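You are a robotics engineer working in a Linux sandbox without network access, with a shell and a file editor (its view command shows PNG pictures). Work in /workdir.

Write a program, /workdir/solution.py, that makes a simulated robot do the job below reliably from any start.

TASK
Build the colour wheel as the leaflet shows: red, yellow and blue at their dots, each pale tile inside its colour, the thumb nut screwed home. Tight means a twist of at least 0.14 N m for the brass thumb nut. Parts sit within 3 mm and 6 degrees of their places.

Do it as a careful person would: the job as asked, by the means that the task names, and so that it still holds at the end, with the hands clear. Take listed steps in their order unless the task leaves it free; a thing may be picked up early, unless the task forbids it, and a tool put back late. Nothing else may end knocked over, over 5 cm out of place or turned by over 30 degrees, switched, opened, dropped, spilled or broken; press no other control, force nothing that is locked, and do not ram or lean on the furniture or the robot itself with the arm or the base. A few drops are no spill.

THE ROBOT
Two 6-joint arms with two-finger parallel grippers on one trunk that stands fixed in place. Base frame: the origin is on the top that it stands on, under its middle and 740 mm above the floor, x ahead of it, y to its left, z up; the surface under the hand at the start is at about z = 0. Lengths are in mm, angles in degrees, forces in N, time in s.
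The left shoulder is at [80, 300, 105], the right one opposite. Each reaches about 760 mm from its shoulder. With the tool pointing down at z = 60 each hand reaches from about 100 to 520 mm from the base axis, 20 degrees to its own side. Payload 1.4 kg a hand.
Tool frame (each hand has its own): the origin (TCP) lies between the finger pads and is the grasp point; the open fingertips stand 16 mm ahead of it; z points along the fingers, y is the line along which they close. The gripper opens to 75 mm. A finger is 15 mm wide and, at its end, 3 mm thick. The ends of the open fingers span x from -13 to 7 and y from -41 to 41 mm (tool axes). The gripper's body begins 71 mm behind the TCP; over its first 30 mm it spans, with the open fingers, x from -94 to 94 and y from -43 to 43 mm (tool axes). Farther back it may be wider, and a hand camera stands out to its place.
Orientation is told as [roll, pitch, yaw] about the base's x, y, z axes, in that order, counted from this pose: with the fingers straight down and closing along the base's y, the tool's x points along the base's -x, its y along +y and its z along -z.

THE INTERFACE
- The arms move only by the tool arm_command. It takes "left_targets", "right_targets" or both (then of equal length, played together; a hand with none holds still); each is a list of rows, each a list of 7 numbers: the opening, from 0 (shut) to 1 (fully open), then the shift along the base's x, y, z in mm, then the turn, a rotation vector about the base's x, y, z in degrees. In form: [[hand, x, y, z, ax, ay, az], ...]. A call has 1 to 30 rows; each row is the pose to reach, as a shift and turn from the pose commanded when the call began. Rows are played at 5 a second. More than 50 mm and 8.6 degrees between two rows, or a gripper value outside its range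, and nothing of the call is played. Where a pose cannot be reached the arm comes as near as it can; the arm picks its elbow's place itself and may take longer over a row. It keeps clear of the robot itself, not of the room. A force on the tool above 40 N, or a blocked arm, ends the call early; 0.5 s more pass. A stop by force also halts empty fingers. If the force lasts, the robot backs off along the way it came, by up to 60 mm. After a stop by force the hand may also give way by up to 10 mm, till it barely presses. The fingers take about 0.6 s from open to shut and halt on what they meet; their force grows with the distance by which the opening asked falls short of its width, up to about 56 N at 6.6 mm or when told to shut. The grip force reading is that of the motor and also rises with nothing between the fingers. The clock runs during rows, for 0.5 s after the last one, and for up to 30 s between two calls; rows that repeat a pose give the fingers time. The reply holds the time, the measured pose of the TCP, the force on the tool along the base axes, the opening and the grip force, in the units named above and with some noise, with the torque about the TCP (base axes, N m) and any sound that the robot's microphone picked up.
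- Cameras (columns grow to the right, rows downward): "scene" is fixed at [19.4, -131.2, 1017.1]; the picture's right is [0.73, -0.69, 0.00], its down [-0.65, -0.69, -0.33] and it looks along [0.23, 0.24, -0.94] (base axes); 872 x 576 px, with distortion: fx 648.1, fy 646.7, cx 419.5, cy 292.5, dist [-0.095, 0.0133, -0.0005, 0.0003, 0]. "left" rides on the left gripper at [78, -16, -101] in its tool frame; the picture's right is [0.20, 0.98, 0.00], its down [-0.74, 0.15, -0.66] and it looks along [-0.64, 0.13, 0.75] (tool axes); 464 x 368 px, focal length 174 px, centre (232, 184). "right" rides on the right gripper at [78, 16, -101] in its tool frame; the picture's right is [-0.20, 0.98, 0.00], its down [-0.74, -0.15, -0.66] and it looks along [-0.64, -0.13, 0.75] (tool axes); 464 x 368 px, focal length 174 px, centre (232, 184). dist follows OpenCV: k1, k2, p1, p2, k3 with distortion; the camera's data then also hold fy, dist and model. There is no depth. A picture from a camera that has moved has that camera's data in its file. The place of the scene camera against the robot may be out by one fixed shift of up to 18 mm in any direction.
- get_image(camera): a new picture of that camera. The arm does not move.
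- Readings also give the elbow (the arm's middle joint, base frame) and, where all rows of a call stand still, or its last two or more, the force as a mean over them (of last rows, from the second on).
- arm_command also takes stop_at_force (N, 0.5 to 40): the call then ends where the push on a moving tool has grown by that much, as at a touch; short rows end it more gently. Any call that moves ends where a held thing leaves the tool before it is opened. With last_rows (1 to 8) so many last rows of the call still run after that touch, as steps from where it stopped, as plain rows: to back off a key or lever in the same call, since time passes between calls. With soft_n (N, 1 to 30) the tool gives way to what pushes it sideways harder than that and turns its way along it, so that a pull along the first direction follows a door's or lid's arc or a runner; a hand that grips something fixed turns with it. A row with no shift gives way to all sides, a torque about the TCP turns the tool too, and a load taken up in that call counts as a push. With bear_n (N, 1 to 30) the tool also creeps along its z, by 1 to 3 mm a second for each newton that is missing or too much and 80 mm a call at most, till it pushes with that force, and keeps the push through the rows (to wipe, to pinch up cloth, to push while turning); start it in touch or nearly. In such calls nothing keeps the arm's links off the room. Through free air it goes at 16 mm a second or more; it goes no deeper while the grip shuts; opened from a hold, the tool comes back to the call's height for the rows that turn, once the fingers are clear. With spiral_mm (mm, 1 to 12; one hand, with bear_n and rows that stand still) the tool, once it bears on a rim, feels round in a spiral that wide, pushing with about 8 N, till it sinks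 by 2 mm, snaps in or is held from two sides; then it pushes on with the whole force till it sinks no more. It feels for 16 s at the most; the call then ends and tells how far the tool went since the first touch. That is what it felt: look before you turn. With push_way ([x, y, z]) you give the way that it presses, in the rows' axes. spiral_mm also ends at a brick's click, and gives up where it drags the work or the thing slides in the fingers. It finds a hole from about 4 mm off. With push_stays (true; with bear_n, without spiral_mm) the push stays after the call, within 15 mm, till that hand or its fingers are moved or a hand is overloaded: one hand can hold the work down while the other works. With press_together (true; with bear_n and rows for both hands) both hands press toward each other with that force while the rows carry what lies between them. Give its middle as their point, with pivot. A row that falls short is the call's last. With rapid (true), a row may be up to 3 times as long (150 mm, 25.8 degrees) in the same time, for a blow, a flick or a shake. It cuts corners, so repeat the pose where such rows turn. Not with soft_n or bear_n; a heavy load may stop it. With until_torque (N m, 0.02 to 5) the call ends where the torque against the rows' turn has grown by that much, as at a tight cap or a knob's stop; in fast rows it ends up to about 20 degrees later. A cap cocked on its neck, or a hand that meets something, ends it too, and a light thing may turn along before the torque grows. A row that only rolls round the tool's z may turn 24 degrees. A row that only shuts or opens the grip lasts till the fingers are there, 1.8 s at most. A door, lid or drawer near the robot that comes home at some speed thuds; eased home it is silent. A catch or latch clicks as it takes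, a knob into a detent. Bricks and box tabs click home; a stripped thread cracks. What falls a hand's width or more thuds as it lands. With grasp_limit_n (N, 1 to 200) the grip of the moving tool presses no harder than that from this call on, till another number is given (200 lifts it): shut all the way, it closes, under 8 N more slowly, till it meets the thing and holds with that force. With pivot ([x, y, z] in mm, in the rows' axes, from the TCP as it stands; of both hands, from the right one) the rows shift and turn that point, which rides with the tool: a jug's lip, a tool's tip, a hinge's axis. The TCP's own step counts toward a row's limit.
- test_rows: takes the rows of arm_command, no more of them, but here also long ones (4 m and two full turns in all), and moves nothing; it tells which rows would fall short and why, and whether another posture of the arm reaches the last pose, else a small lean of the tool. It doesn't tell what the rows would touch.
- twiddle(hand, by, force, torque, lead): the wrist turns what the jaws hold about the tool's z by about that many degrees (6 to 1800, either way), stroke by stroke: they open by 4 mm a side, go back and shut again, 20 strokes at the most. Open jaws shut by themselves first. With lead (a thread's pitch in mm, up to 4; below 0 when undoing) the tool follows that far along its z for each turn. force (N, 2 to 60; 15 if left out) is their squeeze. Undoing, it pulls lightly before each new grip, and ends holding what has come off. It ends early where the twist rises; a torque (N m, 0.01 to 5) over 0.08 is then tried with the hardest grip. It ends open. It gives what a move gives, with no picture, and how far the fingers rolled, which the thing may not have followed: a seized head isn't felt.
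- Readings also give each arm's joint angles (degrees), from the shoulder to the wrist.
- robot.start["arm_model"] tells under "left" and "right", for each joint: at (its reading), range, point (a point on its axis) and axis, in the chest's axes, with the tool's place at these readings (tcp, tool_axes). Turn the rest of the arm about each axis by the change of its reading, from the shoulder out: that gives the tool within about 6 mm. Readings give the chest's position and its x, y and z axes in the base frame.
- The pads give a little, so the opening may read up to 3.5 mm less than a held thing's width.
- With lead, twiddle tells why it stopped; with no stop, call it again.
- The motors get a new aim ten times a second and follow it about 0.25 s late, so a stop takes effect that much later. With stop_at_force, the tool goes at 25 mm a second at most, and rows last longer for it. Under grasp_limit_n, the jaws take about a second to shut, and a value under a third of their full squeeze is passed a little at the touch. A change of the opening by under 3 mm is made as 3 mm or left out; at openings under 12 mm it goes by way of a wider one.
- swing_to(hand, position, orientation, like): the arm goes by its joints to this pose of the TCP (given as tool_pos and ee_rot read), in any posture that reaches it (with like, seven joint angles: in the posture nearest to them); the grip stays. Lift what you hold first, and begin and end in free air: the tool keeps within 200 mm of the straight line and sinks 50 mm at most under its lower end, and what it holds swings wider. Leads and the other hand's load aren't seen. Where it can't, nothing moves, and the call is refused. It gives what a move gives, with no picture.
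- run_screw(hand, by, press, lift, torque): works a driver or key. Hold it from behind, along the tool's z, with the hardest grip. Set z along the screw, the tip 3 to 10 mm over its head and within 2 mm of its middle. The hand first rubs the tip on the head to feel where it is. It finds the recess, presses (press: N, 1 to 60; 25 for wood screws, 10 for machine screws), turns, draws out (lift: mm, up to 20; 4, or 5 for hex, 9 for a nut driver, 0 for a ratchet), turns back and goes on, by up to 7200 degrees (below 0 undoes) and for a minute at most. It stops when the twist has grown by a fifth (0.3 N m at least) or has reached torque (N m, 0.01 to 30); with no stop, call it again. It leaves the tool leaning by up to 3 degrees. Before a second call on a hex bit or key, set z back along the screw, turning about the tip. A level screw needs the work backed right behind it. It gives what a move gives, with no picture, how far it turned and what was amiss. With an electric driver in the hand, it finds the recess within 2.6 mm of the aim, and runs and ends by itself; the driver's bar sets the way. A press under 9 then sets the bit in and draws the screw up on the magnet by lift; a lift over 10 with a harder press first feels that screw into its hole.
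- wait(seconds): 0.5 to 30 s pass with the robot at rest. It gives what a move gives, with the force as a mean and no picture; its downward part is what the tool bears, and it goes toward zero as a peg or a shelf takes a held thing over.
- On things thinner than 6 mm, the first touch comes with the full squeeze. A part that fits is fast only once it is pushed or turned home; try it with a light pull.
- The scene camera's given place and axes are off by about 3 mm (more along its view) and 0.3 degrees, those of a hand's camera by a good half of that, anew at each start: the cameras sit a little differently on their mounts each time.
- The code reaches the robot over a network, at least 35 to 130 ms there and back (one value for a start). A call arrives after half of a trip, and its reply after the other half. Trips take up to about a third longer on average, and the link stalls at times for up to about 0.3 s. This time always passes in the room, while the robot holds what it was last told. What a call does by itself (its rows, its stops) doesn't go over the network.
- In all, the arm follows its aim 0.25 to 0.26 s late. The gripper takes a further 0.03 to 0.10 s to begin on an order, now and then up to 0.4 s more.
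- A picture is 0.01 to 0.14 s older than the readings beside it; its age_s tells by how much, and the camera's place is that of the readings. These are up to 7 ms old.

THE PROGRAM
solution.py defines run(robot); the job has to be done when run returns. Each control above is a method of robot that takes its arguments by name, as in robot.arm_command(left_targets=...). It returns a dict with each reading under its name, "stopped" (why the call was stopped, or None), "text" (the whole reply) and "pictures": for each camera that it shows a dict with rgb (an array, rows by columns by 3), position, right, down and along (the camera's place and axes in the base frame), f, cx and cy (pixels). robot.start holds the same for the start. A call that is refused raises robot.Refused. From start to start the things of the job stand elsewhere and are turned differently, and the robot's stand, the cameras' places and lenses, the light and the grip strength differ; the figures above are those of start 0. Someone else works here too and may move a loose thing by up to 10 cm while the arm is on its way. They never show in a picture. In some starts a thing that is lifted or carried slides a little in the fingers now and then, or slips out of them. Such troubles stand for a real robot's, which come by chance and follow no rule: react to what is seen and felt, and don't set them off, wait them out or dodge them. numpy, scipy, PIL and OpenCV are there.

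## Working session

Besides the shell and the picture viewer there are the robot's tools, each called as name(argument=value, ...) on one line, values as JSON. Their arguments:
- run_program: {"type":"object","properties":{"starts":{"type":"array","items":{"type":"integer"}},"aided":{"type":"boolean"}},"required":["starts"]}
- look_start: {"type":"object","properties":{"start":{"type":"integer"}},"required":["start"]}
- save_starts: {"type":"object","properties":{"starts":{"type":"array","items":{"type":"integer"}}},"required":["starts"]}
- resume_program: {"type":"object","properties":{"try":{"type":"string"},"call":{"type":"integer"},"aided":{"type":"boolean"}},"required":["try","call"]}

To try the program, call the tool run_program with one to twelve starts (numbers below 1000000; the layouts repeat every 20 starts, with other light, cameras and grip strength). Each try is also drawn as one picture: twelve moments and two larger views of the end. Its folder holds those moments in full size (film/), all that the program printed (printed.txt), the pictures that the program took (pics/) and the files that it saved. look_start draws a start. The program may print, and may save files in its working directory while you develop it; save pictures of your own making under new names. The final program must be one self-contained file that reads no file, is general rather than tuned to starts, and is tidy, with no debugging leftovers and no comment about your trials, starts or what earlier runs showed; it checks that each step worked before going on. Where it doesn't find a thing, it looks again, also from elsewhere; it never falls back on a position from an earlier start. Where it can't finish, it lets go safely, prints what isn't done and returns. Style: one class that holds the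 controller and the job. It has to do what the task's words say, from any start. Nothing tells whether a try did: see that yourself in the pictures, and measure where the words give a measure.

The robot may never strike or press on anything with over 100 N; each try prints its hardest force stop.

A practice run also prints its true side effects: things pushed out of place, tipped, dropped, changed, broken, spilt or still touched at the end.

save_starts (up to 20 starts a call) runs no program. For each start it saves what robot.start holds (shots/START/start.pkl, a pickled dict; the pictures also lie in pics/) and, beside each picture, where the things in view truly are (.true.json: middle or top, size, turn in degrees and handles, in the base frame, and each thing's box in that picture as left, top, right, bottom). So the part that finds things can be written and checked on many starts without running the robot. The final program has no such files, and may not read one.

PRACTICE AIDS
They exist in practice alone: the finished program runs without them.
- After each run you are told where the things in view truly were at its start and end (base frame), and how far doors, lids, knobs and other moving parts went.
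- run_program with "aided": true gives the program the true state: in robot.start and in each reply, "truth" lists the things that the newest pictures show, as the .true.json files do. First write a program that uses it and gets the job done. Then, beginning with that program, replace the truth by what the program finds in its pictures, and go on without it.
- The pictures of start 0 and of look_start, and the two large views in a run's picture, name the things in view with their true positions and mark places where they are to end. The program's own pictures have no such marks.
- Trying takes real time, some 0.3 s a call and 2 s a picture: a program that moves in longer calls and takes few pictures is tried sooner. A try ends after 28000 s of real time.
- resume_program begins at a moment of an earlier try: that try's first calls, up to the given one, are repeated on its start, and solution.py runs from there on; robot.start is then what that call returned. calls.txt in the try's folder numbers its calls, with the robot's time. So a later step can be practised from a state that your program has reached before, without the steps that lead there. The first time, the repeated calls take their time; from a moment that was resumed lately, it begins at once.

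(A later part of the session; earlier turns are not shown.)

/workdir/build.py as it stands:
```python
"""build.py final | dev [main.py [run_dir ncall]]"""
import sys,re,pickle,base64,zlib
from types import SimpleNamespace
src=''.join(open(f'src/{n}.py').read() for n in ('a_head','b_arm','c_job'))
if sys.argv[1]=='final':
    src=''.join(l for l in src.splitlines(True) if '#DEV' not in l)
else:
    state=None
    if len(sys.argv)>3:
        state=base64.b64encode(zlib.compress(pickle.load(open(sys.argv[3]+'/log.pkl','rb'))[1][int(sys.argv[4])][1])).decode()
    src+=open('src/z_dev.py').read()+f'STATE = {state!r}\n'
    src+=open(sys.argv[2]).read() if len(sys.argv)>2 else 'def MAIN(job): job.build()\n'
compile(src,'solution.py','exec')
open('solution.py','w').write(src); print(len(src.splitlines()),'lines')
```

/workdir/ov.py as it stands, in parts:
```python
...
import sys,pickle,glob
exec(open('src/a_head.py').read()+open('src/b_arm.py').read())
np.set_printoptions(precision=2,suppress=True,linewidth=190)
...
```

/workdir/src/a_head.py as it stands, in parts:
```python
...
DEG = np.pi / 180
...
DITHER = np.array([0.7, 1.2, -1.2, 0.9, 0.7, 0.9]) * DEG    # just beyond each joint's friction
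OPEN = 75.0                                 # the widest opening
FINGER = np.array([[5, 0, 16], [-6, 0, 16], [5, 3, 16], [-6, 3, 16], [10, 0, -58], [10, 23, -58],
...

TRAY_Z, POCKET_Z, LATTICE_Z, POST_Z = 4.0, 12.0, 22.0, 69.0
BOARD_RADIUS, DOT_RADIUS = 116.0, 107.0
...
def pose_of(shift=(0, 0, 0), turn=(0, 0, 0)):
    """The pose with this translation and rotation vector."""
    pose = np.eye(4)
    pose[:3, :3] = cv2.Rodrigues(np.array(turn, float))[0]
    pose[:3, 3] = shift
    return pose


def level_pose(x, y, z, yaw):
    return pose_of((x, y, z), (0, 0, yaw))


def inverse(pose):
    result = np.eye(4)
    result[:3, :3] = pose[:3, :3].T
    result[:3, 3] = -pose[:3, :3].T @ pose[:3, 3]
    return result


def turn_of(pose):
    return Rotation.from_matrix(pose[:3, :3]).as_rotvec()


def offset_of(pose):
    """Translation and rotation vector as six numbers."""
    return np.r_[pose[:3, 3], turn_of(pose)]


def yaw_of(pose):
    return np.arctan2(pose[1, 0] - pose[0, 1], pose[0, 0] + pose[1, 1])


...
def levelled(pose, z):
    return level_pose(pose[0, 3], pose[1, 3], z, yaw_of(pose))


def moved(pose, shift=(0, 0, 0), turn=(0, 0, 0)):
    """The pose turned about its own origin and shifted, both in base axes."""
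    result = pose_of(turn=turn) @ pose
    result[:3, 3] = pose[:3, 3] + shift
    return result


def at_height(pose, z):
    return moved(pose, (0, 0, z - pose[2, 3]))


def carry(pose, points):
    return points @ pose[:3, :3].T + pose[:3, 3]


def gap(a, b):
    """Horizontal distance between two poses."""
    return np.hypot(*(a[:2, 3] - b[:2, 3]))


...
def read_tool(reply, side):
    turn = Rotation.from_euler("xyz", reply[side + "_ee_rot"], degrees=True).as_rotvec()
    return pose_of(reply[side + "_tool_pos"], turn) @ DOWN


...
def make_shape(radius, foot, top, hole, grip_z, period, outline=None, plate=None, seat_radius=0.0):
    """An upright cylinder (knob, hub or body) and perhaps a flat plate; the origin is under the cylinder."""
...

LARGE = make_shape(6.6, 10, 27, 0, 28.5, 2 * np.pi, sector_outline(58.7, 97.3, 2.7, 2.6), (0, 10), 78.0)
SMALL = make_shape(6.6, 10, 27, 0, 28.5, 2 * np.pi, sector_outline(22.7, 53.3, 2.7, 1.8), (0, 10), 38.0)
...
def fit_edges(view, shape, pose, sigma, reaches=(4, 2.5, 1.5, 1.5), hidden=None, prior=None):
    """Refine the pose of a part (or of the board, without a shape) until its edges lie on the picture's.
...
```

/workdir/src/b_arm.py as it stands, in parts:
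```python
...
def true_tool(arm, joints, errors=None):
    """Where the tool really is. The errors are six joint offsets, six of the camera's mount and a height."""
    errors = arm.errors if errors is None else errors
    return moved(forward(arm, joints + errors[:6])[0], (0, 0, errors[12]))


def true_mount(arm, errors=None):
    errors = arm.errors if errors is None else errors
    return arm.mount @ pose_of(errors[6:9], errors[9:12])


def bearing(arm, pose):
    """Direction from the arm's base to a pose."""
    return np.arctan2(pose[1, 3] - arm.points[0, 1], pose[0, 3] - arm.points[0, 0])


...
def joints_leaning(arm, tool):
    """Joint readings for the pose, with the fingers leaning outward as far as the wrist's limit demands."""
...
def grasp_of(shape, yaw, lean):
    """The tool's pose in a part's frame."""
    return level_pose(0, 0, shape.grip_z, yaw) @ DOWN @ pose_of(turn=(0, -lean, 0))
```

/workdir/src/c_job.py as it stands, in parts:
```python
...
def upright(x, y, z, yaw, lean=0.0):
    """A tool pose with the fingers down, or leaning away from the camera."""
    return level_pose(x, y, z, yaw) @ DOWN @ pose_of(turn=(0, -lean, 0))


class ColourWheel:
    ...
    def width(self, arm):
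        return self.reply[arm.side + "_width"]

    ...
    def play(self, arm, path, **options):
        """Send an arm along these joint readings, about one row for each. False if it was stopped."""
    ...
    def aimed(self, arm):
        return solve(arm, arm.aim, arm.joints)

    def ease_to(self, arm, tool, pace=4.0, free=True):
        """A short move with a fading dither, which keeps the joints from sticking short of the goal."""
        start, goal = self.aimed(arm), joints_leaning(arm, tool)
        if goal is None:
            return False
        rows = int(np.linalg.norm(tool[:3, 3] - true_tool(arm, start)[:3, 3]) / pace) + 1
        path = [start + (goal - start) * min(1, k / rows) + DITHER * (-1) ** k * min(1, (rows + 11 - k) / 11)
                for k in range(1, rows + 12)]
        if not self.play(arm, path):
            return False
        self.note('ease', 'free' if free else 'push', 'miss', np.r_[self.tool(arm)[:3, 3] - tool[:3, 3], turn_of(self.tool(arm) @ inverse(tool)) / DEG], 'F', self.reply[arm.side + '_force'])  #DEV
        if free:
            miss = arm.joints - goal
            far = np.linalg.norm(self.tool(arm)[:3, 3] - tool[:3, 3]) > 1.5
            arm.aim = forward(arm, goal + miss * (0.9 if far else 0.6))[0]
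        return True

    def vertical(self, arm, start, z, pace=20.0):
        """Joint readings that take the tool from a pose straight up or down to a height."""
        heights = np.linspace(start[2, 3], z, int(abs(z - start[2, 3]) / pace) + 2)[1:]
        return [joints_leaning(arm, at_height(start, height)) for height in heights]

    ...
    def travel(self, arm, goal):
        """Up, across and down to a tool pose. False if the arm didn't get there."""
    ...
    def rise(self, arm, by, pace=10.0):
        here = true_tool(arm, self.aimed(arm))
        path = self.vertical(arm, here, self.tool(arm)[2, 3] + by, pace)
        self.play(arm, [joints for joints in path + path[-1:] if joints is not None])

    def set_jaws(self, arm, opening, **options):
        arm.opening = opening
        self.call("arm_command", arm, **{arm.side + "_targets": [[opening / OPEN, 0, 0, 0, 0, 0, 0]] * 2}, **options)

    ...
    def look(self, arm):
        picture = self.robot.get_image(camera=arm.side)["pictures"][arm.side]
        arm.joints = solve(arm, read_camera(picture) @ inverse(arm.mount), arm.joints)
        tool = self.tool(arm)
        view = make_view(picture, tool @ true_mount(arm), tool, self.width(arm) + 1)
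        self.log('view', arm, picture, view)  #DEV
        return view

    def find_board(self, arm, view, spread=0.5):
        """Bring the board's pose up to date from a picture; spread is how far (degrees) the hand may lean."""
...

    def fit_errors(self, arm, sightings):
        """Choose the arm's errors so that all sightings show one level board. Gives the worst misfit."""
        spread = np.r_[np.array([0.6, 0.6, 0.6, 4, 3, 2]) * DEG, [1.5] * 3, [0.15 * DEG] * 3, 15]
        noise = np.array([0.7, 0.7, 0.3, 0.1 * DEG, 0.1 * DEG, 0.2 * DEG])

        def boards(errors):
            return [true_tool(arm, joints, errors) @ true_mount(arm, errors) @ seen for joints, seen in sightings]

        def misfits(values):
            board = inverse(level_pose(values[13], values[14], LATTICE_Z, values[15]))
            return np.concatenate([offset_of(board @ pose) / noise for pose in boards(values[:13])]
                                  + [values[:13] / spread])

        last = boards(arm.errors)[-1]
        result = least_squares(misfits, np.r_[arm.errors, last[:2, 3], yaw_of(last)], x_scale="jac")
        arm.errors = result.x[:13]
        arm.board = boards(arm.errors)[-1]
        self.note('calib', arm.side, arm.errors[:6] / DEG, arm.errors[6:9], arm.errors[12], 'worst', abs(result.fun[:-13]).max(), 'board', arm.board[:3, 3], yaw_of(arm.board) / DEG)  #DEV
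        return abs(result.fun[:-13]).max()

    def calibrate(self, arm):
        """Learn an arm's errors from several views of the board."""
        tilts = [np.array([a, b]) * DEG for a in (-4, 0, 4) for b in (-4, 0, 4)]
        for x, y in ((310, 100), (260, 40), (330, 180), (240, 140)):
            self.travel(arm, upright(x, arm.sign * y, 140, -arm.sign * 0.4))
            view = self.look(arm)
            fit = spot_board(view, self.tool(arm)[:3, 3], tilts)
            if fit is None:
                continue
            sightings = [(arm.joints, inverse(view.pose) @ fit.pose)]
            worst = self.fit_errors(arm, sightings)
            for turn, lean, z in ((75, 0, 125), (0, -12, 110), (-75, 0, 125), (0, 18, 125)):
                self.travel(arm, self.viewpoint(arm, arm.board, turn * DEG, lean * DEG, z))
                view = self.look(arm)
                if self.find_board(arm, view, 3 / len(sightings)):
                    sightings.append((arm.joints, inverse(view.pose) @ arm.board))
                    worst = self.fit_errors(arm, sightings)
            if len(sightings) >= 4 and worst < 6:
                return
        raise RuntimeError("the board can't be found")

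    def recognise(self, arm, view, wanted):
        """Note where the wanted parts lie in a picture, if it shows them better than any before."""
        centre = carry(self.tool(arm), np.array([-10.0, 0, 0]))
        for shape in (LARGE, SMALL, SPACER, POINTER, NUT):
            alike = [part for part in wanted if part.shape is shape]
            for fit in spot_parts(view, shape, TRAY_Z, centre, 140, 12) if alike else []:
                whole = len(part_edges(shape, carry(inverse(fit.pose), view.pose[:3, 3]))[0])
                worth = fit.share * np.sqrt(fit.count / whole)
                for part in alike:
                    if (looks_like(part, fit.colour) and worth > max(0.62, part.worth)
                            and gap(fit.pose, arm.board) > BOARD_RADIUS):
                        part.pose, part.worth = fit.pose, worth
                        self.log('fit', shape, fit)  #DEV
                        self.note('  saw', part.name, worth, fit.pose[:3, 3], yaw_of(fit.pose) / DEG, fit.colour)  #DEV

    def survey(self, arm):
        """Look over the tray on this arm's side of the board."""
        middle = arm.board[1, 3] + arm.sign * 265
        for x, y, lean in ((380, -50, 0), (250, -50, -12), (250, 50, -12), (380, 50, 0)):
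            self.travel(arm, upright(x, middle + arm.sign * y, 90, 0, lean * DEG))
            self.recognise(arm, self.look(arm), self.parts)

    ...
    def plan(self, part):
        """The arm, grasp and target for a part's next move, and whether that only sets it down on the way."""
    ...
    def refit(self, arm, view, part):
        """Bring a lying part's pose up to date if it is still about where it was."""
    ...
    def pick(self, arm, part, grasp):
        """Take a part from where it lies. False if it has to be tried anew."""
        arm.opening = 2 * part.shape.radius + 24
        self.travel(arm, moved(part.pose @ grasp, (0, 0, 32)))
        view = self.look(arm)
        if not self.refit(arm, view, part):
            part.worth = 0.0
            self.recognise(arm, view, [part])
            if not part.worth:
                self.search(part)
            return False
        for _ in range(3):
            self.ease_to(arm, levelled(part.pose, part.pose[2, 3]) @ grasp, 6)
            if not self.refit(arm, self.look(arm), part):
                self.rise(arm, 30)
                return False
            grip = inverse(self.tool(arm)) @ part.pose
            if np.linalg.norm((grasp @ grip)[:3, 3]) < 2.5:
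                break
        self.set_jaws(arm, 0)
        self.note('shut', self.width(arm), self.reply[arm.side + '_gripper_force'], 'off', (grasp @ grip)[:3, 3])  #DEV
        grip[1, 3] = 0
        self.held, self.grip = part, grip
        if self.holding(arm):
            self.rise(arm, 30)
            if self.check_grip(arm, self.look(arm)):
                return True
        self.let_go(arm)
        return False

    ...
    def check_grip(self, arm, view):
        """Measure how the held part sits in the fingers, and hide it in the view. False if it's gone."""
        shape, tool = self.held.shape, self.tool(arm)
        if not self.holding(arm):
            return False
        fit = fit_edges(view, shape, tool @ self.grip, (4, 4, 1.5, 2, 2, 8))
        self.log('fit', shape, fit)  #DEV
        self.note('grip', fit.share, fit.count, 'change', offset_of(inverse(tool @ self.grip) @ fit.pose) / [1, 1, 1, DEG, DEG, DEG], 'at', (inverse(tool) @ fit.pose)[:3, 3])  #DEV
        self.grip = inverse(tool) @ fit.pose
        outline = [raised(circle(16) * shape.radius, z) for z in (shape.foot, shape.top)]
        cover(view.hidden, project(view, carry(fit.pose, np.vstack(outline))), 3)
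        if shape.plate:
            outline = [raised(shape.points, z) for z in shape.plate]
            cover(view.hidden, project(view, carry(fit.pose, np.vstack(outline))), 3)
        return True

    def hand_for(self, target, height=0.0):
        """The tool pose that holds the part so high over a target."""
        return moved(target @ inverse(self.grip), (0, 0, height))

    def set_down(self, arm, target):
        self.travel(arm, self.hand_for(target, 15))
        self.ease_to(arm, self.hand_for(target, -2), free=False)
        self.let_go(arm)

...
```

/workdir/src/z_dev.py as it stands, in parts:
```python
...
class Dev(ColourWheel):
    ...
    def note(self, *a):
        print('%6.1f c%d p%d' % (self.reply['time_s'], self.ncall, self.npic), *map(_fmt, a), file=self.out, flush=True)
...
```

```bash
cd /workdir && python3 - <<'E'
s=open('src/a_head.py').read()
s=s.replace('TRAY_Z, POCKET_Z, LATTICE_Z, POST_Z = 4.0, 12.0, 22.0, 69.0','TRAY_Z, POCKET_Z, LATTICE_Z, POST_Z = 4.0, 11.5, 19.5, 69.5')
s=s.replace('''def carry(pose, points):''','''def between(a, b, share):
    return moved(a, share * (b[:3, 3] - a[:3, 3]), share * turn_of(b @ inverse(a)))


def carry(pose, points):''')
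s=s.replace("OPEN = 75.0  ","TIP = 16.0                                  # fingertips ahead of the TCP\nOPEN = 75.0  ")
s=s.replace('make_shape(6.6, 10, 27, 0, 28.5,','make_shape(6.5, 10, 27, 0, 26.0,')
open('src/a_head.py','w').write(s)
s=open('src/c_job.py').read()
a=s.index('    def ease_to('); b=s.index('    def vertical(')
s=s[:a]+'''    def ease_along(self, arm, legs, fade=10, dither=1.0):
        """Short moves, each a pose and its number of rows, with a dither that keeps the joints from sticking."""
        poses = [true_tool(arm, self.aimed(arm))]
        for pose, rows in legs:
            poses += [between(poses[-1], pose, k / rows) for k in range(1, rows + 1)]
        path = [joints_leaning(arm, pose) for pose in poses[1:]]
        if any(joints is None for joints in path):
            return False
        path += path[-1:] * fade
        done = self.play(arm, [joints + dither * DITHER * (-1) ** k * min(1, (len(path) - 1 - k) / fade)
                               for k, joints in enumerate(path)])
        self.note('ease miss', np.r_[self.tool(arm)[:3, 3] - pose[:3, 3], turn_of(self.tool(arm) @ inverse(pose)) / DEG], 'F', self.reply[arm.side + '_force'])  #DEV
        return done

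    def ease_to(self, arm, tool):
        """A short move through free air, from which the arm's lag is learnt."""
        distance = np.linalg.norm(tool[:3, 3] - self.tool(arm)[:3, 3])
        if self.ease_along(arm, [(tool, int(distance / 7) + 1)]):
            read = read_tool(self.reply, arm.side)
            lag = read[:3, 3] - arm.aim[:3, 3]
            arm.aim = moved(arm.aim, np.where(abs(lag) > 4, 0.8, [0.5, 0.5, 0.2]) * lag,
                            0.4 * turn_of(read @ inverse(arm.aim)))

    def touch_down(self, arm, tool):
        """Lower the hand till it rests lightly on something that is expected at this pose."""
        for beyond in (6, 11):
            self.ease_along(arm, [(moved(tool, (0, 0, -beyond)), 5)], 6)
            if self.tool(arm)[2, 3] > tool[2, 3] - beyond + 3.5:
                return True
        return False

'''+s[b:]
s=s.replace('def fit_errors(self, arm, sightings):','def fit_errors(self, arm, sightings, touched=False):')
s=s.replace('''            return np.concatenate([offset_of(board @ pose) / noise for pose in boards(values[:13])]
                                  + [values[:13] / spread])''','''            tip = carry(inverse(true_mount(arm, values[:13]) @ sightings[-1][1]), np.array([0, 0, TIP]))
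            return np.concatenate([offset_of(board @ pose) / noise for pose in boards(values[:13])]
                                  + [[touched * tip[2] / 0.2], values[:13] / spread])''')
s=s.replace("[1.5] * 3, [0.15 * DEG] * 3, 15]","[2] * 3, [0.15 * DEG] * 3, 15]").replace("noise = np.array([0.7, 0.7, 0.3,","noise = np.array([0.8, 0.8, 0.5,")
s=s.replace('''            if len(sightings) >= 4 and worst < 6:
                return
''','''            if len(sightings) >= 4 and worst < 5 and self.touch_rim(arm):
                sightings.append((arm.joints, inverse(self.tool(arm) @ true_mount(arm)) @ arm.board))
                worst = self.fit_errors(arm, sightings, True)
                self.rise(arm, 30)
                if worst < 5:
                    return
''')
s=s.replace('''    def recognise(self''','''    def touch_rim(self, arm):
        """Rest the shut fingertips on the board's rim and look at the board from there."""
        heading = bearing(arm, arm.board)
        x, y = arm.board[:2, 3] - DOT_RADIUS * np.array([np.cos(heading), np.sin(heading)])
        tool = upright(x, y, LATTICE_Z + TIP, heading)
        arm.opening = 0
        self.travel(arm, moved(tool, (0, 0, 20)))
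        self.ease_to(arm, moved(tool, (0, 0, 9)))
        done = self.touch_down(arm, tool) and self.find_board(arm, self.look(arm))
        self.note('rim', done, (inverse(arm.board) @ self.tool(arm))[:3, 3])  #DEV
        return done

    def recognise(self''')
s=s.replace('''        middle = arm.board[1, 3] + arm.sign * 265
''','''        middle = arm.board[1, 3] + arm.sign * 265
        arm.opening = OPEN
''')
a=s.index('        for _ in range(3):\n            self.ease_to(arm, levelled'); b=s.index('        self.held, self.grip = part, grip')
s=s[:a]+'''        for _ in range(3):
            self.ease_to(arm, moved(levelled(part.pose, part.pose[2, 3]) @ grasp, (0, 0, 8)))
            if not self.refit(arm, self.look(arm), part):
                self.rise(arm, 30)
                return False
            if gap(self.tool(arm), part.pose @ grasp) < 3:
                break
        lying = levelled(part.pose, part.pose[2, 3])
        touched = self.touch_down(arm, lying @ grasp)
        lying[2, 3] = self.tool(arm)[2, 3] - grasp[2, 3]
        self.set_jaws(arm, 0)
        grip = inverse(self.tool(arm)) @ lying
        self.note('shut', self.width(arm), 'touched', touched, 'z', lying[2, 3], 'seen', part.pose[2, 3], 'off', (grasp @ grip)[:3, 3])  #DEV
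        grip[1, 3] = 0
'''+s[b:]
s=s.replace("fit = fit_edges(view, shape, tool @ self.grip, (4, 4, 1.5, 2, 2, 8))","fit = fit_edges(view, shape, tool @ self.grip, (4, 4, 0.3, 0.4, 0.4, 8))")
open('src/c_job.py','w').write(s)
s=open('src/b_arm.py').read()
s=s.replace("level_pose(0, 0, shape.grip_z, yaw)","level_pose(0, 0, shape.grip_z + 5 * np.sin(lean) + TIP * (np.cos(lean) - 1), yaw)")
open('src/b_arm.py','w').write(s)
E
cat > exp_in.py <<'E'
def MAIN(job):
    self=job; arm=self.arms[0]; rng=np.random.default_rng(int(self.reply['left_tool_pos'][0]*10))
    for a in self.arms: a.parked=True
    self.calibrate(arm); self.arms[1].board=arm.board; self.survey(arm)
    self.homes=[p.pose[:2,3] for p in self.parts if p.pose is not None]
    self.arms.pop()
    for part in (self.parts[1], self.parts[10]):
        for k in range(3):
            arm,grasp,target,relay=self.plan(part)
            if self.pick(arm,part,grasp): break
        seat=part.seat
        self.travel(arm,self.hand_for(arm.board@seat,25)); view=self.look(arm); self.check_grip(arm,view); self.find_board(arm,view)
        def hand(x=0,y=0,z=0,tilt=0,e=np.eye(4)): return arm.board@seat@e@pose_of((x,y,z),(0,-tilt*DEG,0))@inverse(self.grip)
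        def state(): return offset_of(inverse(arm.board@seat)@self.tool(arm)@self.grip)/[1,1,1,DEG,DEG,DEG]
        def see():
            view=self.look(arm); g=self.grip; self.check_grip(arm,view); self.grip=g; self.find_board(arm,view)
        for off in ((6,0),(0,6)):
            self.ease_to(arm,hand(*off,16)); self.touch_down(arm,hand(*off,7)); see(); self.note('RESULT wall',part.name,state())
        for trial in range(16):
            kind='ABCD'[trial%4]
            if trial%4==0: err=rng.choice([-1,1],3)*rng.uniform(.3,1,3)*[1.6,2,1.5]
            e=level_pose(err[0],err[1],0,err[2]*DEG)
            tilt,d,dith={'A':(0,0,1),'B':(7,3,1),'C':(7,3,.5),'D':(10,4.5,1)}[kind]
            self.ease_to(arm,hand(d,0,18,tilt,e)); see(); s0=state()
            if kind=='A': self.ease_along(arm,[(hand(0,0,-5,0,e),14)],8)
            else:
                self.ease_along(arm,[(hand(d,0,3,tilt,e),6),(hand(-2.5,0,1,tilt,e),8),(hand(-1,0,-5,0,e),6)],8,dith)
            b=arm.board; see(); s=state()
            self.note('RESULT',kind,'err',err,'from',s0-[d,0,0,0,-tilt,0],'to',s,'board moved',offset_of(inverse(b)@arm.board)[[0,1,5]]/[1,1,DEG])
            self.rise(arm,14,4)
        self.set_down(arm,at_height(level_pose(*part.pose[:3,3],yaw_of(part.pose)),4))
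E
sed -i 's/self.ease_to(arm, self.hand_for(target, -2), free=False)/self.touch_down(arm, self.hand_for(target))/' src/c_job.py; python3 build.py dev exp_in.py
```

```text
1142 lines
```

run_program(starts=[1,9,0,13], aided=true)

```text
start 1: the program ran to its end; ended at 496 s after 226 calls; force stops 0; side effects: none; picture: runs/007_start1/film.png
truly, at the start (base frame, mm): colour wheel board middle [339.0, -5.0, 34.0], turned -91.0 degrees; large red tile middle [333.0, -225.0, 18.0], turned -77.0 degrees; large orange tile middle [442.0, 314.0, 18.0], turned -111.0 degrees; large yellow tile middle [264.0, 343.0, 18.0], turned 71.0 degrees; large green tile middle [235.0, -233.0, 18.0], turned -91.0 degrees; large blue tile middle [349.0, 325.0, 18.0], turned -85.0 degrees; large purple tile middle [433.0, -216.0, 18.0], turned 101.0 degrees; small pale red tile middle [238.0, 226.0, 18.0], turned -69.0 degrees; small pale orange tile middle [312.0, -321.0, 18.0], turned 10.0 degrees; small pale yellow tile middle [382.0, -313.0, 18.0], turned -165.0 degrees; small pale green tile middle [370.0, 208.0, 18.0], turned -119.0 degrees; small pale blue tile middle [242.0, -328.0, 18.0], turned -15.0 degrees; small pale purple tile middle [305.0, 214.0, 18.0], turned 61.0 degrees; wooden spacer middle [437.0, 192.0, 16.0], turned -99.0 degrees; black pointer middle [303.0, -380.0, 11.0], turned -85.0 degrees; brass thumb nut middle [447.0, -346.0, 11.0], turned 95.0 degrees
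truly, at the end (base frame, mm): colour wheel board middle [339.0, -5.0, 34.0], turned -91.0 degrees; large red tile middle [333.0, -225.0, 18.0], turned -77.0 degrees; large yellow tile middle [265.0, 342.0, 18.0], turned 71.0 degrees; large green tile middle [235.0, -233.0, 18.0], turned -91.0 degrees; large blue tile middle [349.0, 325.0, 18.0], turned -85.0 degrees; large purple tile middle [433.0, -216.0, 18.0], turned 101.0 degrees; small pale red tile middle [238.0, 226.0, 18.0], turned -69.0 degrees; small pale orange tile middle [312.0, -321.0, 18.0], turned 10.0 degrees; small pale yellow tile middle [382.0, -313.0, 18.0], turned -165.0 degrees; small pale green tile middle [371.0, 209.0, 18.0], turned -120.0 degrees; small pale blue tile middle [242.0, -328.0, 18.0], turned -15.0 degrees; small pale purple tile middle [305.0, 214.0, 18.0], turned 61.0 degrees; wooden spacer middle [437.0, 192.0, 16.0], turned -99.0 degrees; black pointer middle [303.0, -380.0, 11.0], turned -85.0 degrees; brass thumb nut middle [447.0, -346.0, 11.0], turned 95.0 degrees; tile tray middle [347.0, 278.0, 7.0], turned -99.0 degrees
time 496.4 placed 0

start 9: the program ran to its end; ended at 296 s after 140 calls; force stops 0; side effects: none; picture: runs/007_start9/film.png
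truly, at the start (base frame, mm): colour wheel board middle [358.0, -6.0, 34.0], turned -88.0 degrees; large red tile middle [348.0, -247.0, 18.0], turned -175.0 degrees; large orange tile middle [437.0, 319.0, 18.0], turned -103.0 degrees; large yellow tile middle [257.0, 322.0, 18.0], turned 79.0 degrees; large green tile middle [245.0, -213.0, 18.0], turned -101.0 degrees; large blue tile middle [343.0, 316.0, 18.0], turned -77.0 degrees; large purple tile middle [443.0, -232.0, 18.0], turned 91.0 degrees; small pale red tile middle [248.0, 202.0, 18.0], turned -61.0 degrees; small pale orange tile middle [305.0, -314.0, 18.0], turned 0.0 degrees; small pale yellow tile middle [375.0, -318.0, 18.0], turned -175.0 degrees; small pale green tile middle [381.0, 203.0, 18.0], turned -111.0 degrees; small pale blue tile middle [235.0, -308.0, 18.0], turned -25.0 degrees; small pale purple tile middle [316.0, 199.0, 18.0], turned 69.0 degrees; wooden spacer middle [450.0, 198.0, 16.0], turned -91.0 degrees; black pointer middle [286.0, -370.0, 11.0], turned -95.0 degrees; brass thumb nut middle [434.0, -362.0, 11.0], turned 85.0 degrees
truly, at the end (base frame, mm): colour wheel board middle [358.0, -6.0, 34.0], turned -88.0 degrees; large red tile middle [348.0, -247.0, 18.0], turned -175.0 degrees; large orange tile middle [437.0, 319.0, 18.0], turned -103.0 degrees; large yellow tile middle [256.0, 320.0, 18.0], turned 80.0 degrees; large green tile middle [245.0, -213.0, 18.0], turned -101.0 degrees; large blue tile middle [343.0, 316.0, 18.0], turned -77.0 degrees; large purple tile middle [443.0, -232.0, 18.0], turned 91.0 degrees; small pale red tile middle [248.0, 202.0, 18.0], turned -61.0 degrees; small pale orange tile middle [305.0, -314.0, 18.0], turned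 0.0 degrees; small pale yellow tile middle [375.0, -318.0, 18.0], turned -175.0 degrees; small pale green tile middle [381.0, 203.0, 18.0], turned -111.0 degrees; small pale blue tile middle [235.0, -308.0, 18.0], turned -25.0 degrees; small pale purple tile middle [316.0, 199.0, 18.0], turned 69.0 degrees; wooden spacer middle [450.0, 198.0, 16.0], turned -91.0 degrees; black pointer middle [286.0, -370.0, 11.0], turned -95.0 degrees; brass thumb nut middle [434.0, -362.0, 11.0], turned 85.0 degrees
Traceback (most recent call last):
  File "solution.py", line 1105, in run
    MAIN(job)
    ~~~~^^^^^
  File "solution.py", line 1123, in MAIN
    self.travel(arm,self.hand_for(arm.board@seat,25)); view=self.look(arm); self.check_grip(arm,view); self.find_board(arm,view)
                                                                            ~~~~~~~~~~~~~~~^^^^^^^^^^
  File "solution.py", line 956, in check_grip
    shape, tool = self.held.shape, self.tool(arm)
                  ^^^^^^^^^^^^^^^
AttributeError: 'NoneType' object has no attribute 'shape'
Traceback (most recent call last):
  File "solution.py", line 1105, in run
    MAIN(job)
    ~~~~^^^^^
  File "solution.py", line 1123, in MAIN
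    self.travel(arm,self.hand_for(arm.board@seat,25)); view=self.look(arm); self.check_grip(arm,view); self.find_board(arm,view)
                                                                            ~~~~~~~~~~~~~~~^^^^^^^^^^
  File "solution.py", line 956, in check_grip
    shape, tool = self.held.shape, self.tool(arm)
                  ^^^^^^^^^^^^^^^
AttributeError: 'NoneType' object has no attribute 'shape'

time 296.1 placed 0

start 0: the program ran to its end; ended at 529 s after 233 calls; force stops 0; side effects: none; picture: runs/007_start0/film.png
truly, at the start (base frame, mm): colour wheel board middle [374.0, 117.0, 34.0], turned -89.0 degrees; large red tile middle [356.0, -140.0, 18.0], turned -86.0 degrees; large orange tile middle [454.0, 431.0, 18.0], turned -102.0 degrees; large yellow tile middle [273.0, 431.0, 18.0], turned 80.0 degrees; large green tile middle [258.0, -132.0, 18.0], turned -100.0 degrees; large blue tile middle [360.0, 427.0, 18.0], turned -76.0 degrees; large purple tile middle [456.0, -149.0, 18.0], turned 92.0 degrees; small pale red tile middle [266.0, 311.0, 18.0], turned -60.0 degrees; small pale orange tile middle [319.0, -233.0, 18.0], turned 1.0 degrees; small pale yellow tile middle [389.0, -236.0, 18.0], turned -174.0 degrees; small pale green tile middle [399.0, 314.0, 18.0], turned -110.0 degrees; small pale blue tile middle [249.0, -227.0, 18.0], turned -24.0 degrees; small pale purple tile middle [334.0, 310.0, 18.0], turned 70.0 degrees; wooden spacer middle [468.0, 310.0, 16.0], turned -90.0 degrees; black pointer middle [300.0, -288.0, 11.0], turned -94.0 degrees; brass thumb nut middle [448.0, -279.0, 11.0], turned 86.0 degrees
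truly, at the end (base frame, mm): colour wheel board middle [374.0, 117.0, 34.0], turned -89.0 degrees; large red tile middle [356.0, -140.0, 18.0], turned -86.0 degrees; large yellow tile middle [274.0, 429.0, 18.0], turned 78.0 degrees; large green tile middle [258.0, -132.0, 18.0], turned -100.0 degrees; large blue tile middle [360.0, 427.0, 18.0], turned -76.0 degrees; large purple tile middle [456.0, -149.0, 18.0], turned 92.0 degrees; small pale red tile middle [266.0, 312.0, 18.0], turned -60.0 degrees; small pale orange tile middle [319.0, -233.0, 18.0], turned 1.0 degrees; small pale yellow tile middle [389.0, -236.0, 18.0], turned -174.0 degrees; small pale green tile middle [399.0, 314.0, 18.0], turned -86.0 degrees; small pale blue tile middle [249.0, -227.0, 18.0], turned -24.0 degrees; small pale purple tile middle [334.0, 310.0, 18.0], turned 70.0 degrees; wooden spacer middle [468.0, 310.0, 16.0], turned -90.0 degrees; black pointer middle [300.0, -288.0, 11.0], turned -94.0 degrees; brass thumb nut middle [448.0, -279.0, 11.0], turned 86.0 degrees; tile tray middle [365.0, 380.0, 7.0], turned -90.0 degrees
time 528.9 placed 0

start 13: the program ran to its end; ended at 268 s after 123 calls; force stops 0; side effects: none; picture: runs/007_start13/film.png
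truly, at the start (base frame, mm): colour wheel board middle [343.0, -2.0, 34.0], turned -92.0 degrees; large red tile middle [353.0, -244.0, 18.0], turned -83.0 degrees; large orange tile middle [435.0, 335.0, 18.0], turned -98.0 degrees; large yellow tile middle [255.0, 324.0, 18.0], turned 84.0 degrees; large green tile middle [255.0, -242.0, 18.0], turned -97.0 degrees; large blue tile middle [358.0, 327.0, 18.0], turned -76.0 degrees; large purple tile middle [454.0, -247.0, 18.0], turned 95.0 degrees; small pale red tile middle [256.0, 204.0, 18.0], turned -56.0 degrees; small pale orange tile middle [323.0, -338.0, 18.0], turned 4.0 degrees; small pale yellow tile middle [392.0, -337.0, 18.0], turned -171.0 degrees; small pale green tile middle [388.0, 216.0, 18.0], turned -106.0 degrees; small pale blue tile middle [252.0, -337.0, 18.0], turned -21.0 degrees; small pale purple tile middle [323.0, 207.0, 18.0], turned 74.0 degrees; wooden spacer middle [457.0, 216.0, 16.0], turned -86.0 degrees; black pointer middle [307.0, -395.0, 11.0], turned -91.0 degrees; brass thumb nut middle [454.0, -377.0, 11.0], turned 89.0 degrees
truly, at the end (base frame, mm): colour wheel board middle [343.0, -2.0, 34.0], turned -92.0 degrees; large red tile middle [353.0, -244.0, 18.0], turned -83.0 degrees; large orange tile middle [435.0, 335.0, 18.0], turned -98.0 degrees; large yellow tile middle [256.0, 323.0, 18.0], turned 83.0 degrees; large green tile middle [255.0, -242.0, 18.0], turned -97.0 degrees; large blue tile middle [358.0, 327.0, 18.0], turned -76.0 degrees; large purple tile middle [454.0, -247.0, 18.0], turned 95.0 degrees; small pale red tile middle [256.0, 204.0, 18.0], turned -56.0 degrees; small pale orange tile middle [323.0, -338.0, 18.0], turned 4.0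 degrees; small pale yellow tile middle [392.0, -337.0, 18.0], turned -171.0 degrees; small pale green tile middle [388.0, 216.0, 18.0], turned -106.0 degrees; small pale blue tile middle [252.0, -337.0, 18.0], turned -21.0 degrees; small pale purple tile middle [323.0, 207.0, 18.0], turned 74.0 degrees; wooden spacer middle [457.0, 216.0, 16.0], turned -86.0 degrees; black pointer middle [307.0, -395.0, 11.0], turned -91.0 degrees; brass thumb nut middle [454.0, -377.0, 11.0], turned 89.0 degrees
Traceback (most recent call last):
  File "solution.py", line 1105, in run
    MAIN(job)
    ~~~~^^^^^
  File "solution.py", line 1120, in MAIN
    arm,grasp,target,relay=self.plan(part)
                           ~~~~~~~~~^^^^^^
  File "solution.py", line 882, in plan
    cost, *move = direct(part.pose)
                  ~~~~~~^^^^^^^^^^^
  File "solution.py", line 880, in direct
    return self.best_move(part, source, lambda arm: self.seats(arm, part), part.travel + 5, part.shape is NUT)
           ~~~~~~~~~~~~~~^^^^^^^^^^^^^^^^^^^^^^^^^^^^^^^^^^^^^^^^^^^^^^^^^^^^^^^^^^^^^^^^^^^^^^^^^^^^^^^^^^^^^
  File "solution.py", line 853, in best_move
    cost += self.strain(arm, moved(source @ grasp, (0, 0, 20)))
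                                   ~~~~~~~^~~~~~~
ValueError: matmul: Input operand 0 does not have enough dimensions (has 0, gufunc core with signature (n?,k),(k,m?)->(n?,m?) requires 1)
           ~~~~~~~~~^^^^^^
  File "solution.py", line 882, in plan
    cost, *move = direct(part.pose)
                  ~~~~~~^^^^^^^^^^^
  File "solution.py", line 880, in direct
    return self.best_move(part, source, lambda arm: self.seats(arm, part), part.travel + 5, part.shape is NUT)
           ~~~~~~~~~~~~~~^^^^^^^^^^^^^^^^^^^^^^^^^^^^^^^^^^^^^^^^^^^^^^^^^^^^^^^^^^^^^^^^^^^^^^^^^^^^^^^^^^^^^
  File "solution.py", line 853, in best_move
    cost += self.strain(arm, moved(source @ grasp, (0, 0, 20)))
                                   ~~~~~~~^~~~~~~
ValueError: matmul: Input operand 0 does not have enough dimensions (has 0, gufunc core with signature (n?,k),(k,m?)->(n?,m?) requires 1)

time 267.8 placed 0
```

```bash
cd /workdir && for s in 1 9 0 13; do echo == $s; grep "RESULT\|rim\|shut" runs/007_start$s/notes.txt | cut -d' ' -f2- | sed -E 's/^ *[0-9.]* c[0-9]+ //; s/RESULT //; s/(\.[0-9])[0-9]/\1/g' | awk '{print}' | cut -c1-150 | sed -E 's/from \[([^ ]+ [^ ]+) [^ ]+ [^ ]+ [^ ]+ ([^ ]+)\]/from [\1 \2]/; s/err \[[^]]*\] //; s/board moved/bm/'; done
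```

```text
== 1
p6 rim True [-72.7 76.3 13.3]
p12 shut 11.5 touched True z 3.5 seen 2.1 off [-0.1 1.3 -0.1]
p15 wall large yellow tile [7.3 1.7 7.4 0.3 -0.5 -0.1]
p16 wall large yellow tile [0.9 6.6 7.0 0.6 -0.1 -0.0]
p18 A from [0.1 0.1 -1.4] to [0.0 2.3 6.9 0.7 -0.7 -1.2] bm [-0.8 -0.8 -0.1]
p20 B from [1.3 -1.1 -1.7] to [0.7 2.2 6.9 0.7 -0.7 -1.6] bm [-0.3 -0.1 -0.0]
p22 C from [0.8 0.0 -1.5] to [0.8 2.1 6.9 0.9 -0.9 -1.6] bm [-0.7 -0.2 -0.0]
p24 D from [1.8 1.3 -1.5] to [0.5 2.2 7.0 0.6 -0.7 -1.6] bm [-0.8 -0.7 -0.1]
p26 A from [-0.1 2.3 0.7] to [-0.1 3.8 7.1 1.0 -0.8 1.0] bm [-0.6 -0.2 -0.0]
p28 B from [-2.5 1.0 1.2] to [-1.1 0.1 -0.5 0.1 0.0 0.6] bm [0.3 0.4 0.1]
p30 C from [-0.7 1.6 1.2] to [-1.0 0.1 1.9 0.0 -0.8 0.6] bm [-0.1 0.0 -0.0]
p32 D from [-0.6 2.3 0.8] to [-1.2 0.0 -0.2 0.0 -0.4 0.5] bm [-0.4 0.0 0.0]
p34 A from [-1.3 2.0 -0.9] to [-0.2 3.6 7.1 1.1 -0.8 -0.9] bm [-0.2 0.1 -0.0]
p36 B from [-1.2 0.3 -1.2] to [-1.1 0.4 1.3 0.1 -0.7 -0.7] bm [-0.5 -0.2 -0.1]
p38 C from [-1.7 0.7 -1.2] to [-1.1 0.5 5.6 0.2 -0.9 -0.9] bm [-0.2 -0.3 -0.1]
p40 D from [-1.4 1.5 -1.0] to [-1.1 0.3 -0.2 -0.0 -0.5 -0.9] bm [0.0 -0.2 -0.1]
p42 A from [-0.3 0.0 0.9] to [-1.1 0.0 4.1 0.7 -0.8 0.7] bm [-0.6 -0.7 -0.0]
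p44 B from [0.2 -2.5 0.9] to [-1.1 -0.0 -0.5 0.4 -0.2 0.8] bm [-0.9 -0.8 -0.0]
p46 C from [-1.0 -0.8 1.3] to [-1.0 0.0 2.2 0.7 -0.6 0.8] bm [-0.3 -0.2 -0.0]
p48 D from [-0.7 -0.5 1.0] to [-1.2 0.0 0.3 0.5 -0.2 0.8] bm [0.4 0.6 0.0]
p50 shut 11.5 touched True z 1.7 seen 0.6 off [-0.1 0.6 -0.6]
p53 wall pale green tile [5.1 1.5 7.1 0.0 0.3 -0.4]
p54 wall pale green tile [-1.8 6.5 7.1 0.3 0.5 -0.1]
p56 A from [-1.2 -1.3 -1.6] to [-3.5 -2.3 7.2 0.6 0.8 -1.5] bm [-0.8 -0.6 -0.0]
p58 B from [-1.8 -0.4 -1.4] to [0.3 0.6 -0.3 0.9 -0.8 -1.6] bm [0.3 -0.4 0.0]
p60 C from [-3.1 -3.3 -1.2] to [-0.8 -2.0 7.1 0.4 -0.1 -1.6] bm [1.4 0.2 0.1]
p62 D from [-3.3 -2.1 -1.3] to [-0.6 -2.3 7.1 0.4 0.0 -1.8] bm [1.2 -0.7 0.2]
p64 A from [-0.9 -1.3 1.3] to [0.2 0.2 -0.7 0.4 0.4 0.8] bm [-0.1 0.4 0.1]
p66 B from [0.7 -1.7 1.1] to [0.3 0.2 -0.5 0.6 -0.2 1.0] bm [0.5 -0.3 0.0]
p68 C from [-0.5 -1.2 1.2] to [0.3 0.2 -0.5 0.5 -0.2 0.9] bm [0.5 -0.6 0.0]
p70 D from [0.2 -1.1 1.1] to [0.2 0.3 -0.5 0.4 -0.3 0.9] bm [0.4 -0.7 0.1]
p72 A from [-0.2 1.6 1.0] to [-0.5 0.9 6.0 0.4 0.6 0.9] bm [0.0 -0.0 0.0]
p74 B from [-2.1 1.3 1.2] to [0.2 0.5 -0.5 0.2 -0.6 0.8] bm [-0.2 -1.3 -0.0]
p76 C from [-2.1 1.2 1.0] to [0.2 0.5 -0.4 0.1 -0.8 0.9] bm [0.2 -0.8 -0.0]
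p78 D from [-2.6 2.6 0.9] to [0.2 0.4 -0.5 -0.0 -0.4 0.9] bm [0.8 -0.6 0.0]
p80 A from [-1.0 1.2 1.3] to [0.4 0.0 -0.7 -0.1 0.2 0.9] bm [0.9 0.1 0.1]
p82 B from [-2.7 1.2 1.5] to [0.2 0.3 -0.6 0.0 -0.3 0.9] bm [0.5 -0.2 0.1]
p84 C from [-0.7 2.2 1.1] to [0.2 0.6 -0.3 0.4 -1.0 1.0] bm [-0.1 -1.2 -0.0]
p86 D from [-1.0 1.4 0.9] to [0.2 0.5 -0.5 0.1 -0.5 1.1] bm [0.5 -1.1 0.0]
== 9
p6 rim True [-70.5 79.6 14.4]
p12 shut 11.2 touched True z 3.3 seen 2.5 off [0.8 0.3 -0.9]
p15 wall large yellow tile [6.2 1.2 8.5 0.5 -1.1 0.0]
p16 wall large yellow tile [1.8 6.2 7.2 0.3 0.2 -0.4]
p18 A from [-0.9 0.3 -1.3] to [-0.3 3.2 6.6 0.9 -0.7 -1.0] bm [-0.2 -0.1 -0.0]
p20 B from [-1.2 0.6 -1.4] to [-1.2 0.2 0.2 -0.0 -0.3 -1.1] bm [-0.0 -0.0 -0.1]
p22 C from [-1.6 0.9 -1.1] to [-1.1 0.2 1.8 0.0 -0.4 -1.3] bm [0.4 0.9 0.0]
p24 D from [-2.7 2.3 -1.0] to [-0.8 0.4 1.0 0.1 -0.4 -1.4] bm [0.6 0.5 0.0]
p26 A from [0.7 3.8 -1.3] to [2.1 3.2 7.3 0.9 -1.2 -1.2] bm [-0.2 -0.4 -0.0]
p28 B from [2.4 -0.3 -1.6] to [-0.8 0.4 -0.3 -0.1 0.2 -1.2] bm [-0.2 -0.3 -0.1]
p30 C from [1.5 0.2 -1.5] to [2.3 3.4 7.0 0.6 -1.3 -1.3] bm [-0.3 -0.3 -0.1]
p32 D from [1.6 1.0 -1.6] to [-0.7 1.3 6.1 0.5 -0.1 -1.3] bm [-1.0 -0.5 -0.1]
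p34 A from [0.9 -0.9 -1.0] to [-0.5 -0.0 -0.1 0.5 0.0 -0.9] bm [-0.3 -0.3 -0.0]
p36 B from [0.5 -1.5 -1.1] to [-1.4 -0.1 -0.0 0.5 -0.1 -0.7] bm [-0.2 0.2 -0.0]
p38 C from [-0.7 -2.0 -0.9] to [-1.5 0.0 0.0 0.4 -0.4 -0.8] bm [-0.6 -0.4 -0.1]
p40 D from [-0.4 -2.3 -1.0] to [-1.5 0.1 -0.0 0.6 -0.1 -0.7] bm [-0.1 0.3 -0.0]
p42 A from [2.0 2.5 0.7] to [-0.0 3.2 6.8 1.1 -0.3 0.8] bm [-0.5 -0.9 -0.1]
p44 B from [1.5 -0.0 0.6] to [0.0 1.6 6.6 0.5 -0.3 0.6] bm [-0.1 -0.2 -0.1]
p46 C from [1.1 2.1 0.6] to [-0.3 1.1 6.5 0.4 -0.7 0.5] bm [-0.4 -0.4 -0.1]
p48 D from [1.1 0.8 0.7] to [-1.0 0.0 0.5 0.2 0.1 0.3] bm [-0.3 -0.1 -0.0]
== 0
p6 rim True [-91.7 51.8 15.2]
p12 shut 11.6 touched True z 4.8 seen 3.6 off [-0.1 1.1 -0.1]
p15 wall large yellow tile [6.9 1.7 7.8 0.6 -0.1 -0.1]
p16 wall large yellow tile [1.5 8.1 7.7 0.7 -0.1 -0.0]
p18 A from [0.0 -1.6 1.0] to [1.6 -0.3 7.8 0.9 -0.7 1.0] bm [-0.2 -0.3 -0.1]
p20 B from [3.3 -1.6 0.5] to [4.7 -0.5 7.7 0.7 -2.1 1.1] bm [-0.0 -0.1 -0.1]
p22 C from [2.0 -1.2 0.4] to [3.9 0.6 7.8 1.0 -2.4 1.2] bm [-0.2 -0.9 -0.2]
p24 D from [2.5 -1.3 0.7] to [5.1 -0.5 7.8 0.8 -2.3 1.0] bm [0.2 -0.1 -0.1]
p26 A from [1.9 -0.3 -1.0] to [1.7 1.5 7.6 1.0 -0.9 -1.2] bm [-0.5 -0.8 -0.1]
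p28 B from [3.5 -0.7 -1.5] to [3.9 -0.2 7.9 0.6 -2.1 -1.0] bm [-0.0 -0.5 -0.2]
p30 C from [2.0 -0.9 -1.5] to [1.3 0.9 7.1 0.9 -1.8 -1.3] bm [-0.3 -0.5 -0.1]
p32 D from [1.7 -2.6 -1.4] to [1.3 0.8 7.3 0.9 -1.3 -1.2] bm [-0.1 -0.2 -0.1]
p34 A from [0.2 1.8 0.3] to [0.2 3.1 7.8 1.2 -0.5 0.3] bm [-0.0 0.2 0.0]
p36 B from [-1.4 0.6 0.6] to [1.7 1.8 7.5 0.8 -1.9 0.2] bm [0.2 -0.0 -0.1]
p38 C from [-0.1 1.2 0.2] to [2.5 2.2 7.5 0.8 -2.7 0.2] bm [0.2 -0.3 -0.1]
p40 D from [-0.4 1.3 0.3] to [2.3 2.0 7.5 0.7 -2.1 0.3] bm [0.2 0.0 -0.0]
p42 A from [0.1 -0.0 1.0] to [0.0 -0.7 0.3 0.5 0.0 0.9] bm [-0.0 -0.3 -0.0]
p44 B from [1.7 0.3 0.6] to [3.0 1.0 7.7 0.8 -1.9 1.0] bm [-0.3 -0.6 -0.2]
p46 C from [1.9 -0.2 0.4] to [2.9 0.1 7.7 0.7 -2.2 0.9] bm [-0.2 -0.4 -0.1]
p48 D from [0.7 -1.0 0.6] to [3.1 0.0 7.9 0.7 -1.8 0.9] bm [0.0 -0.5 -0.2]
p50 shut 30.6 touched True z -0.3 seen 1.4 off [-0.8 1.1 -0.4]
p52 shut 11.4 touched True z 3.6 seen 1.2 off [-0.2 0.9 -0.3]
p55 wall pale green tile [5.0 0.8 8.1 0.0 0.6 -0.0]
p56 wall pale green tile [-1.7 6.6 7.8 0.2 0.5 -0.1]
p58 A from [-0.6 1.3 1.3] to [-2.9 1.7 7.8 0.3 0.8 1.4] bm [0.3 -0.1 0.0]
p60 B from [-3.6 2.4 1.4] to [-0.2 -0.6 6.9 0.2 -0.2 1.2] bm [0.9 -1.5 -0.1]
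p62 C from [-2.8 3.0 1.4] to [-0.2 2.3 7.7 1.1 -0.4 1.4] bm [0.9 -0.8 -0.0]
p64 D from [-3.5 2.6 1.2] to [0.5 -1.0 7.5 -0.0 -0.1 1.6] bm [1.4 -0.8 0.0]
p66 A from [0.1 -1.3 -0.6] to [-0.2 -0.6 6.6 0.4 0.9 -1.6] bm [0.5 0.4 0.2]
p68 B from [-0.0 -0.8 -0.9] to [1.6 -1.8 7.7 0.3 0.0 -0.9] bm [1.4 -0.5 0.0]
p70 C from [-1.2 -0.1 -1.0] to [1.6 -1.7 7.7 0.9 -0.3 -0.8] bm [0.7 -1.5 -0.0]
p72 D from [-0.4 -0.7 -1.0] to [1.9 -1.5 7.7 0.6 -0.1 -0.7] bm [1.6 -0.5 0.0]
p74 A from [0.4 -2.1 -1.0] to [-0.1 -0.6 6.7 0.6 0.3 -1.7] bm [0.0 0.0 0.1]
p76 B from [-0.8 -0.3 -1.2] to [1.7 -1.7 7.8 0.4 -0.1 -1.1] bm [1.3 -0.6 0.0]
p78 C from [-0.6 -0.9 -1.3] to [0.7 -0.7 7.4 0.6 -0.2 -1.0] bm [0.8 -1.1 -0.0]
p80 D from [-0.8 0.6 -1.3] to [1.1 -1.2 7.5 0.4 0.0 -0.9] bm [1.5 -0.8 0.0]
p82 A from [-2.0 -0.9 1.2] to [-2.0 -2.3 8.1 0.3 0.8 1.2] bm [0.3 -0.1 0.0]
p84 B from [-3.0 -1.6 1.2] to [1.2 -0.8 7.4 0.8 -0.2 1.3] bm [1.9 -0.4 0.0]
p86 C from [-3.4 -1.7 1.0] to [1.4 -1.4 7.3 0.9 -0.8 1.5] bm [0.9 -1.4 -0.1]
p88 D from [-1.5 -0.2 1.0] to [1.7 -0.9 7.6 0.9 -0.6 1.4] bm [1.4 -1.0 -0.0]
== 13
p6 rim True [-72.2 77.1 15.6]
p12 shut 11.5 touched True z 3.0 seen 2.2 off [0.1 1.1 -0.0]
p15 wall large yellow tile [6.2 0.3 7.9 0.3 -0.1 0.0]
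p16 wall large yellow tile [0.8 5.7 7.4 0.4 -0.3 -0.1]
p18 A from [-1.4 0.1 0.1] to [-0.0 0.1 -0.2 -0.1 0.0 0.3] bm [0.5 0.7 0.0]
p20 B from [-2.7 1.0 0.7] to [-0.5 -0.1 1.2 0.0 -0.8 0.3] bm [0.1 -0.2 -0.0]
p22 C from [-1.9 1.8 0.6] to [-0.5 -0.0 3.2 0.0 -0.7 0.3] bm [0.5 0.4 0.0]
p24 D from [-1.9 1.4 0.7] to [-0.7 -0.0 1.4 0.0 -0.6 0.1] bm [0.3 0.3 0.1]
p26 A from [0.4 2.8 -0.7] to [2.6 1.8 7.3 0.7 -1.1 -1.2] bm [-0.2 -0.2 -0.0]
p28 B from [2.1 -1.1 -1.4] to [-0.4 0.2 2.0 -0.0 -0.4 -0.7] bm [-0.8 -0.9 -0.1]
p30 C from [2.2 0.7 -1.3] to [-0.4 0.3 6.0 0.4 -0.8 -0.7] bm [-0.5 -0.9 -0.2]
p32 D from [1.2 -0.8 -1.0] to [-0.3 0.2 6.2 0.4 -0.4 -0.9] bm [-0.7 -0.4 -0.0]
p34 A from [1.5 2.3 0.1] to [-0.5 2.8 7.3 1.1 -0.7 0.5] bm [-0.5 -0.7 -0.1]
p36 B from [0.3 -0.0 0.3] to [-0.5 -0.0 0.7 0.0 -0.7 0.5] bm [-0.3 -0.1 -0.0]
p38 C from [-1.8 0.9 0.6] to [-0.4 0.1 2.9 0.1 -1.1 0.3] bm [-0.4 -0.5 -0.0]
p40 D from [-1.1 0.8 0.5] to [-0.3 0.1 2.6 0.2 -0.8 0.4] bm [-0.0 -0.0 -0.0]
p42 A from [0.9 -1.1 -0.5] to [-0.0 -0.7 0.8 0.8 -0.1 -0.2] bm [-0.5 -0.5 -0.1]
p44 B from [2.3 -3.8 -0.8] to [-0.6 -0.2 0.9 0.7 -0.0 -0.2] bm [-0.7 -0.1 -0.1]
p46 C from [0.4 -2.8 -0.5] to [-0.5 -0.0 2.2 0.7 -0.4 -0.3] bm [-0.9 -1.0 -0.2]
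p48 D from [1.8 -2.5 -0.6] to [-0.5 -0.3 0.6 0.7 -0.5 -0.3] bm [-0.8 -1.1 -0.2]
```

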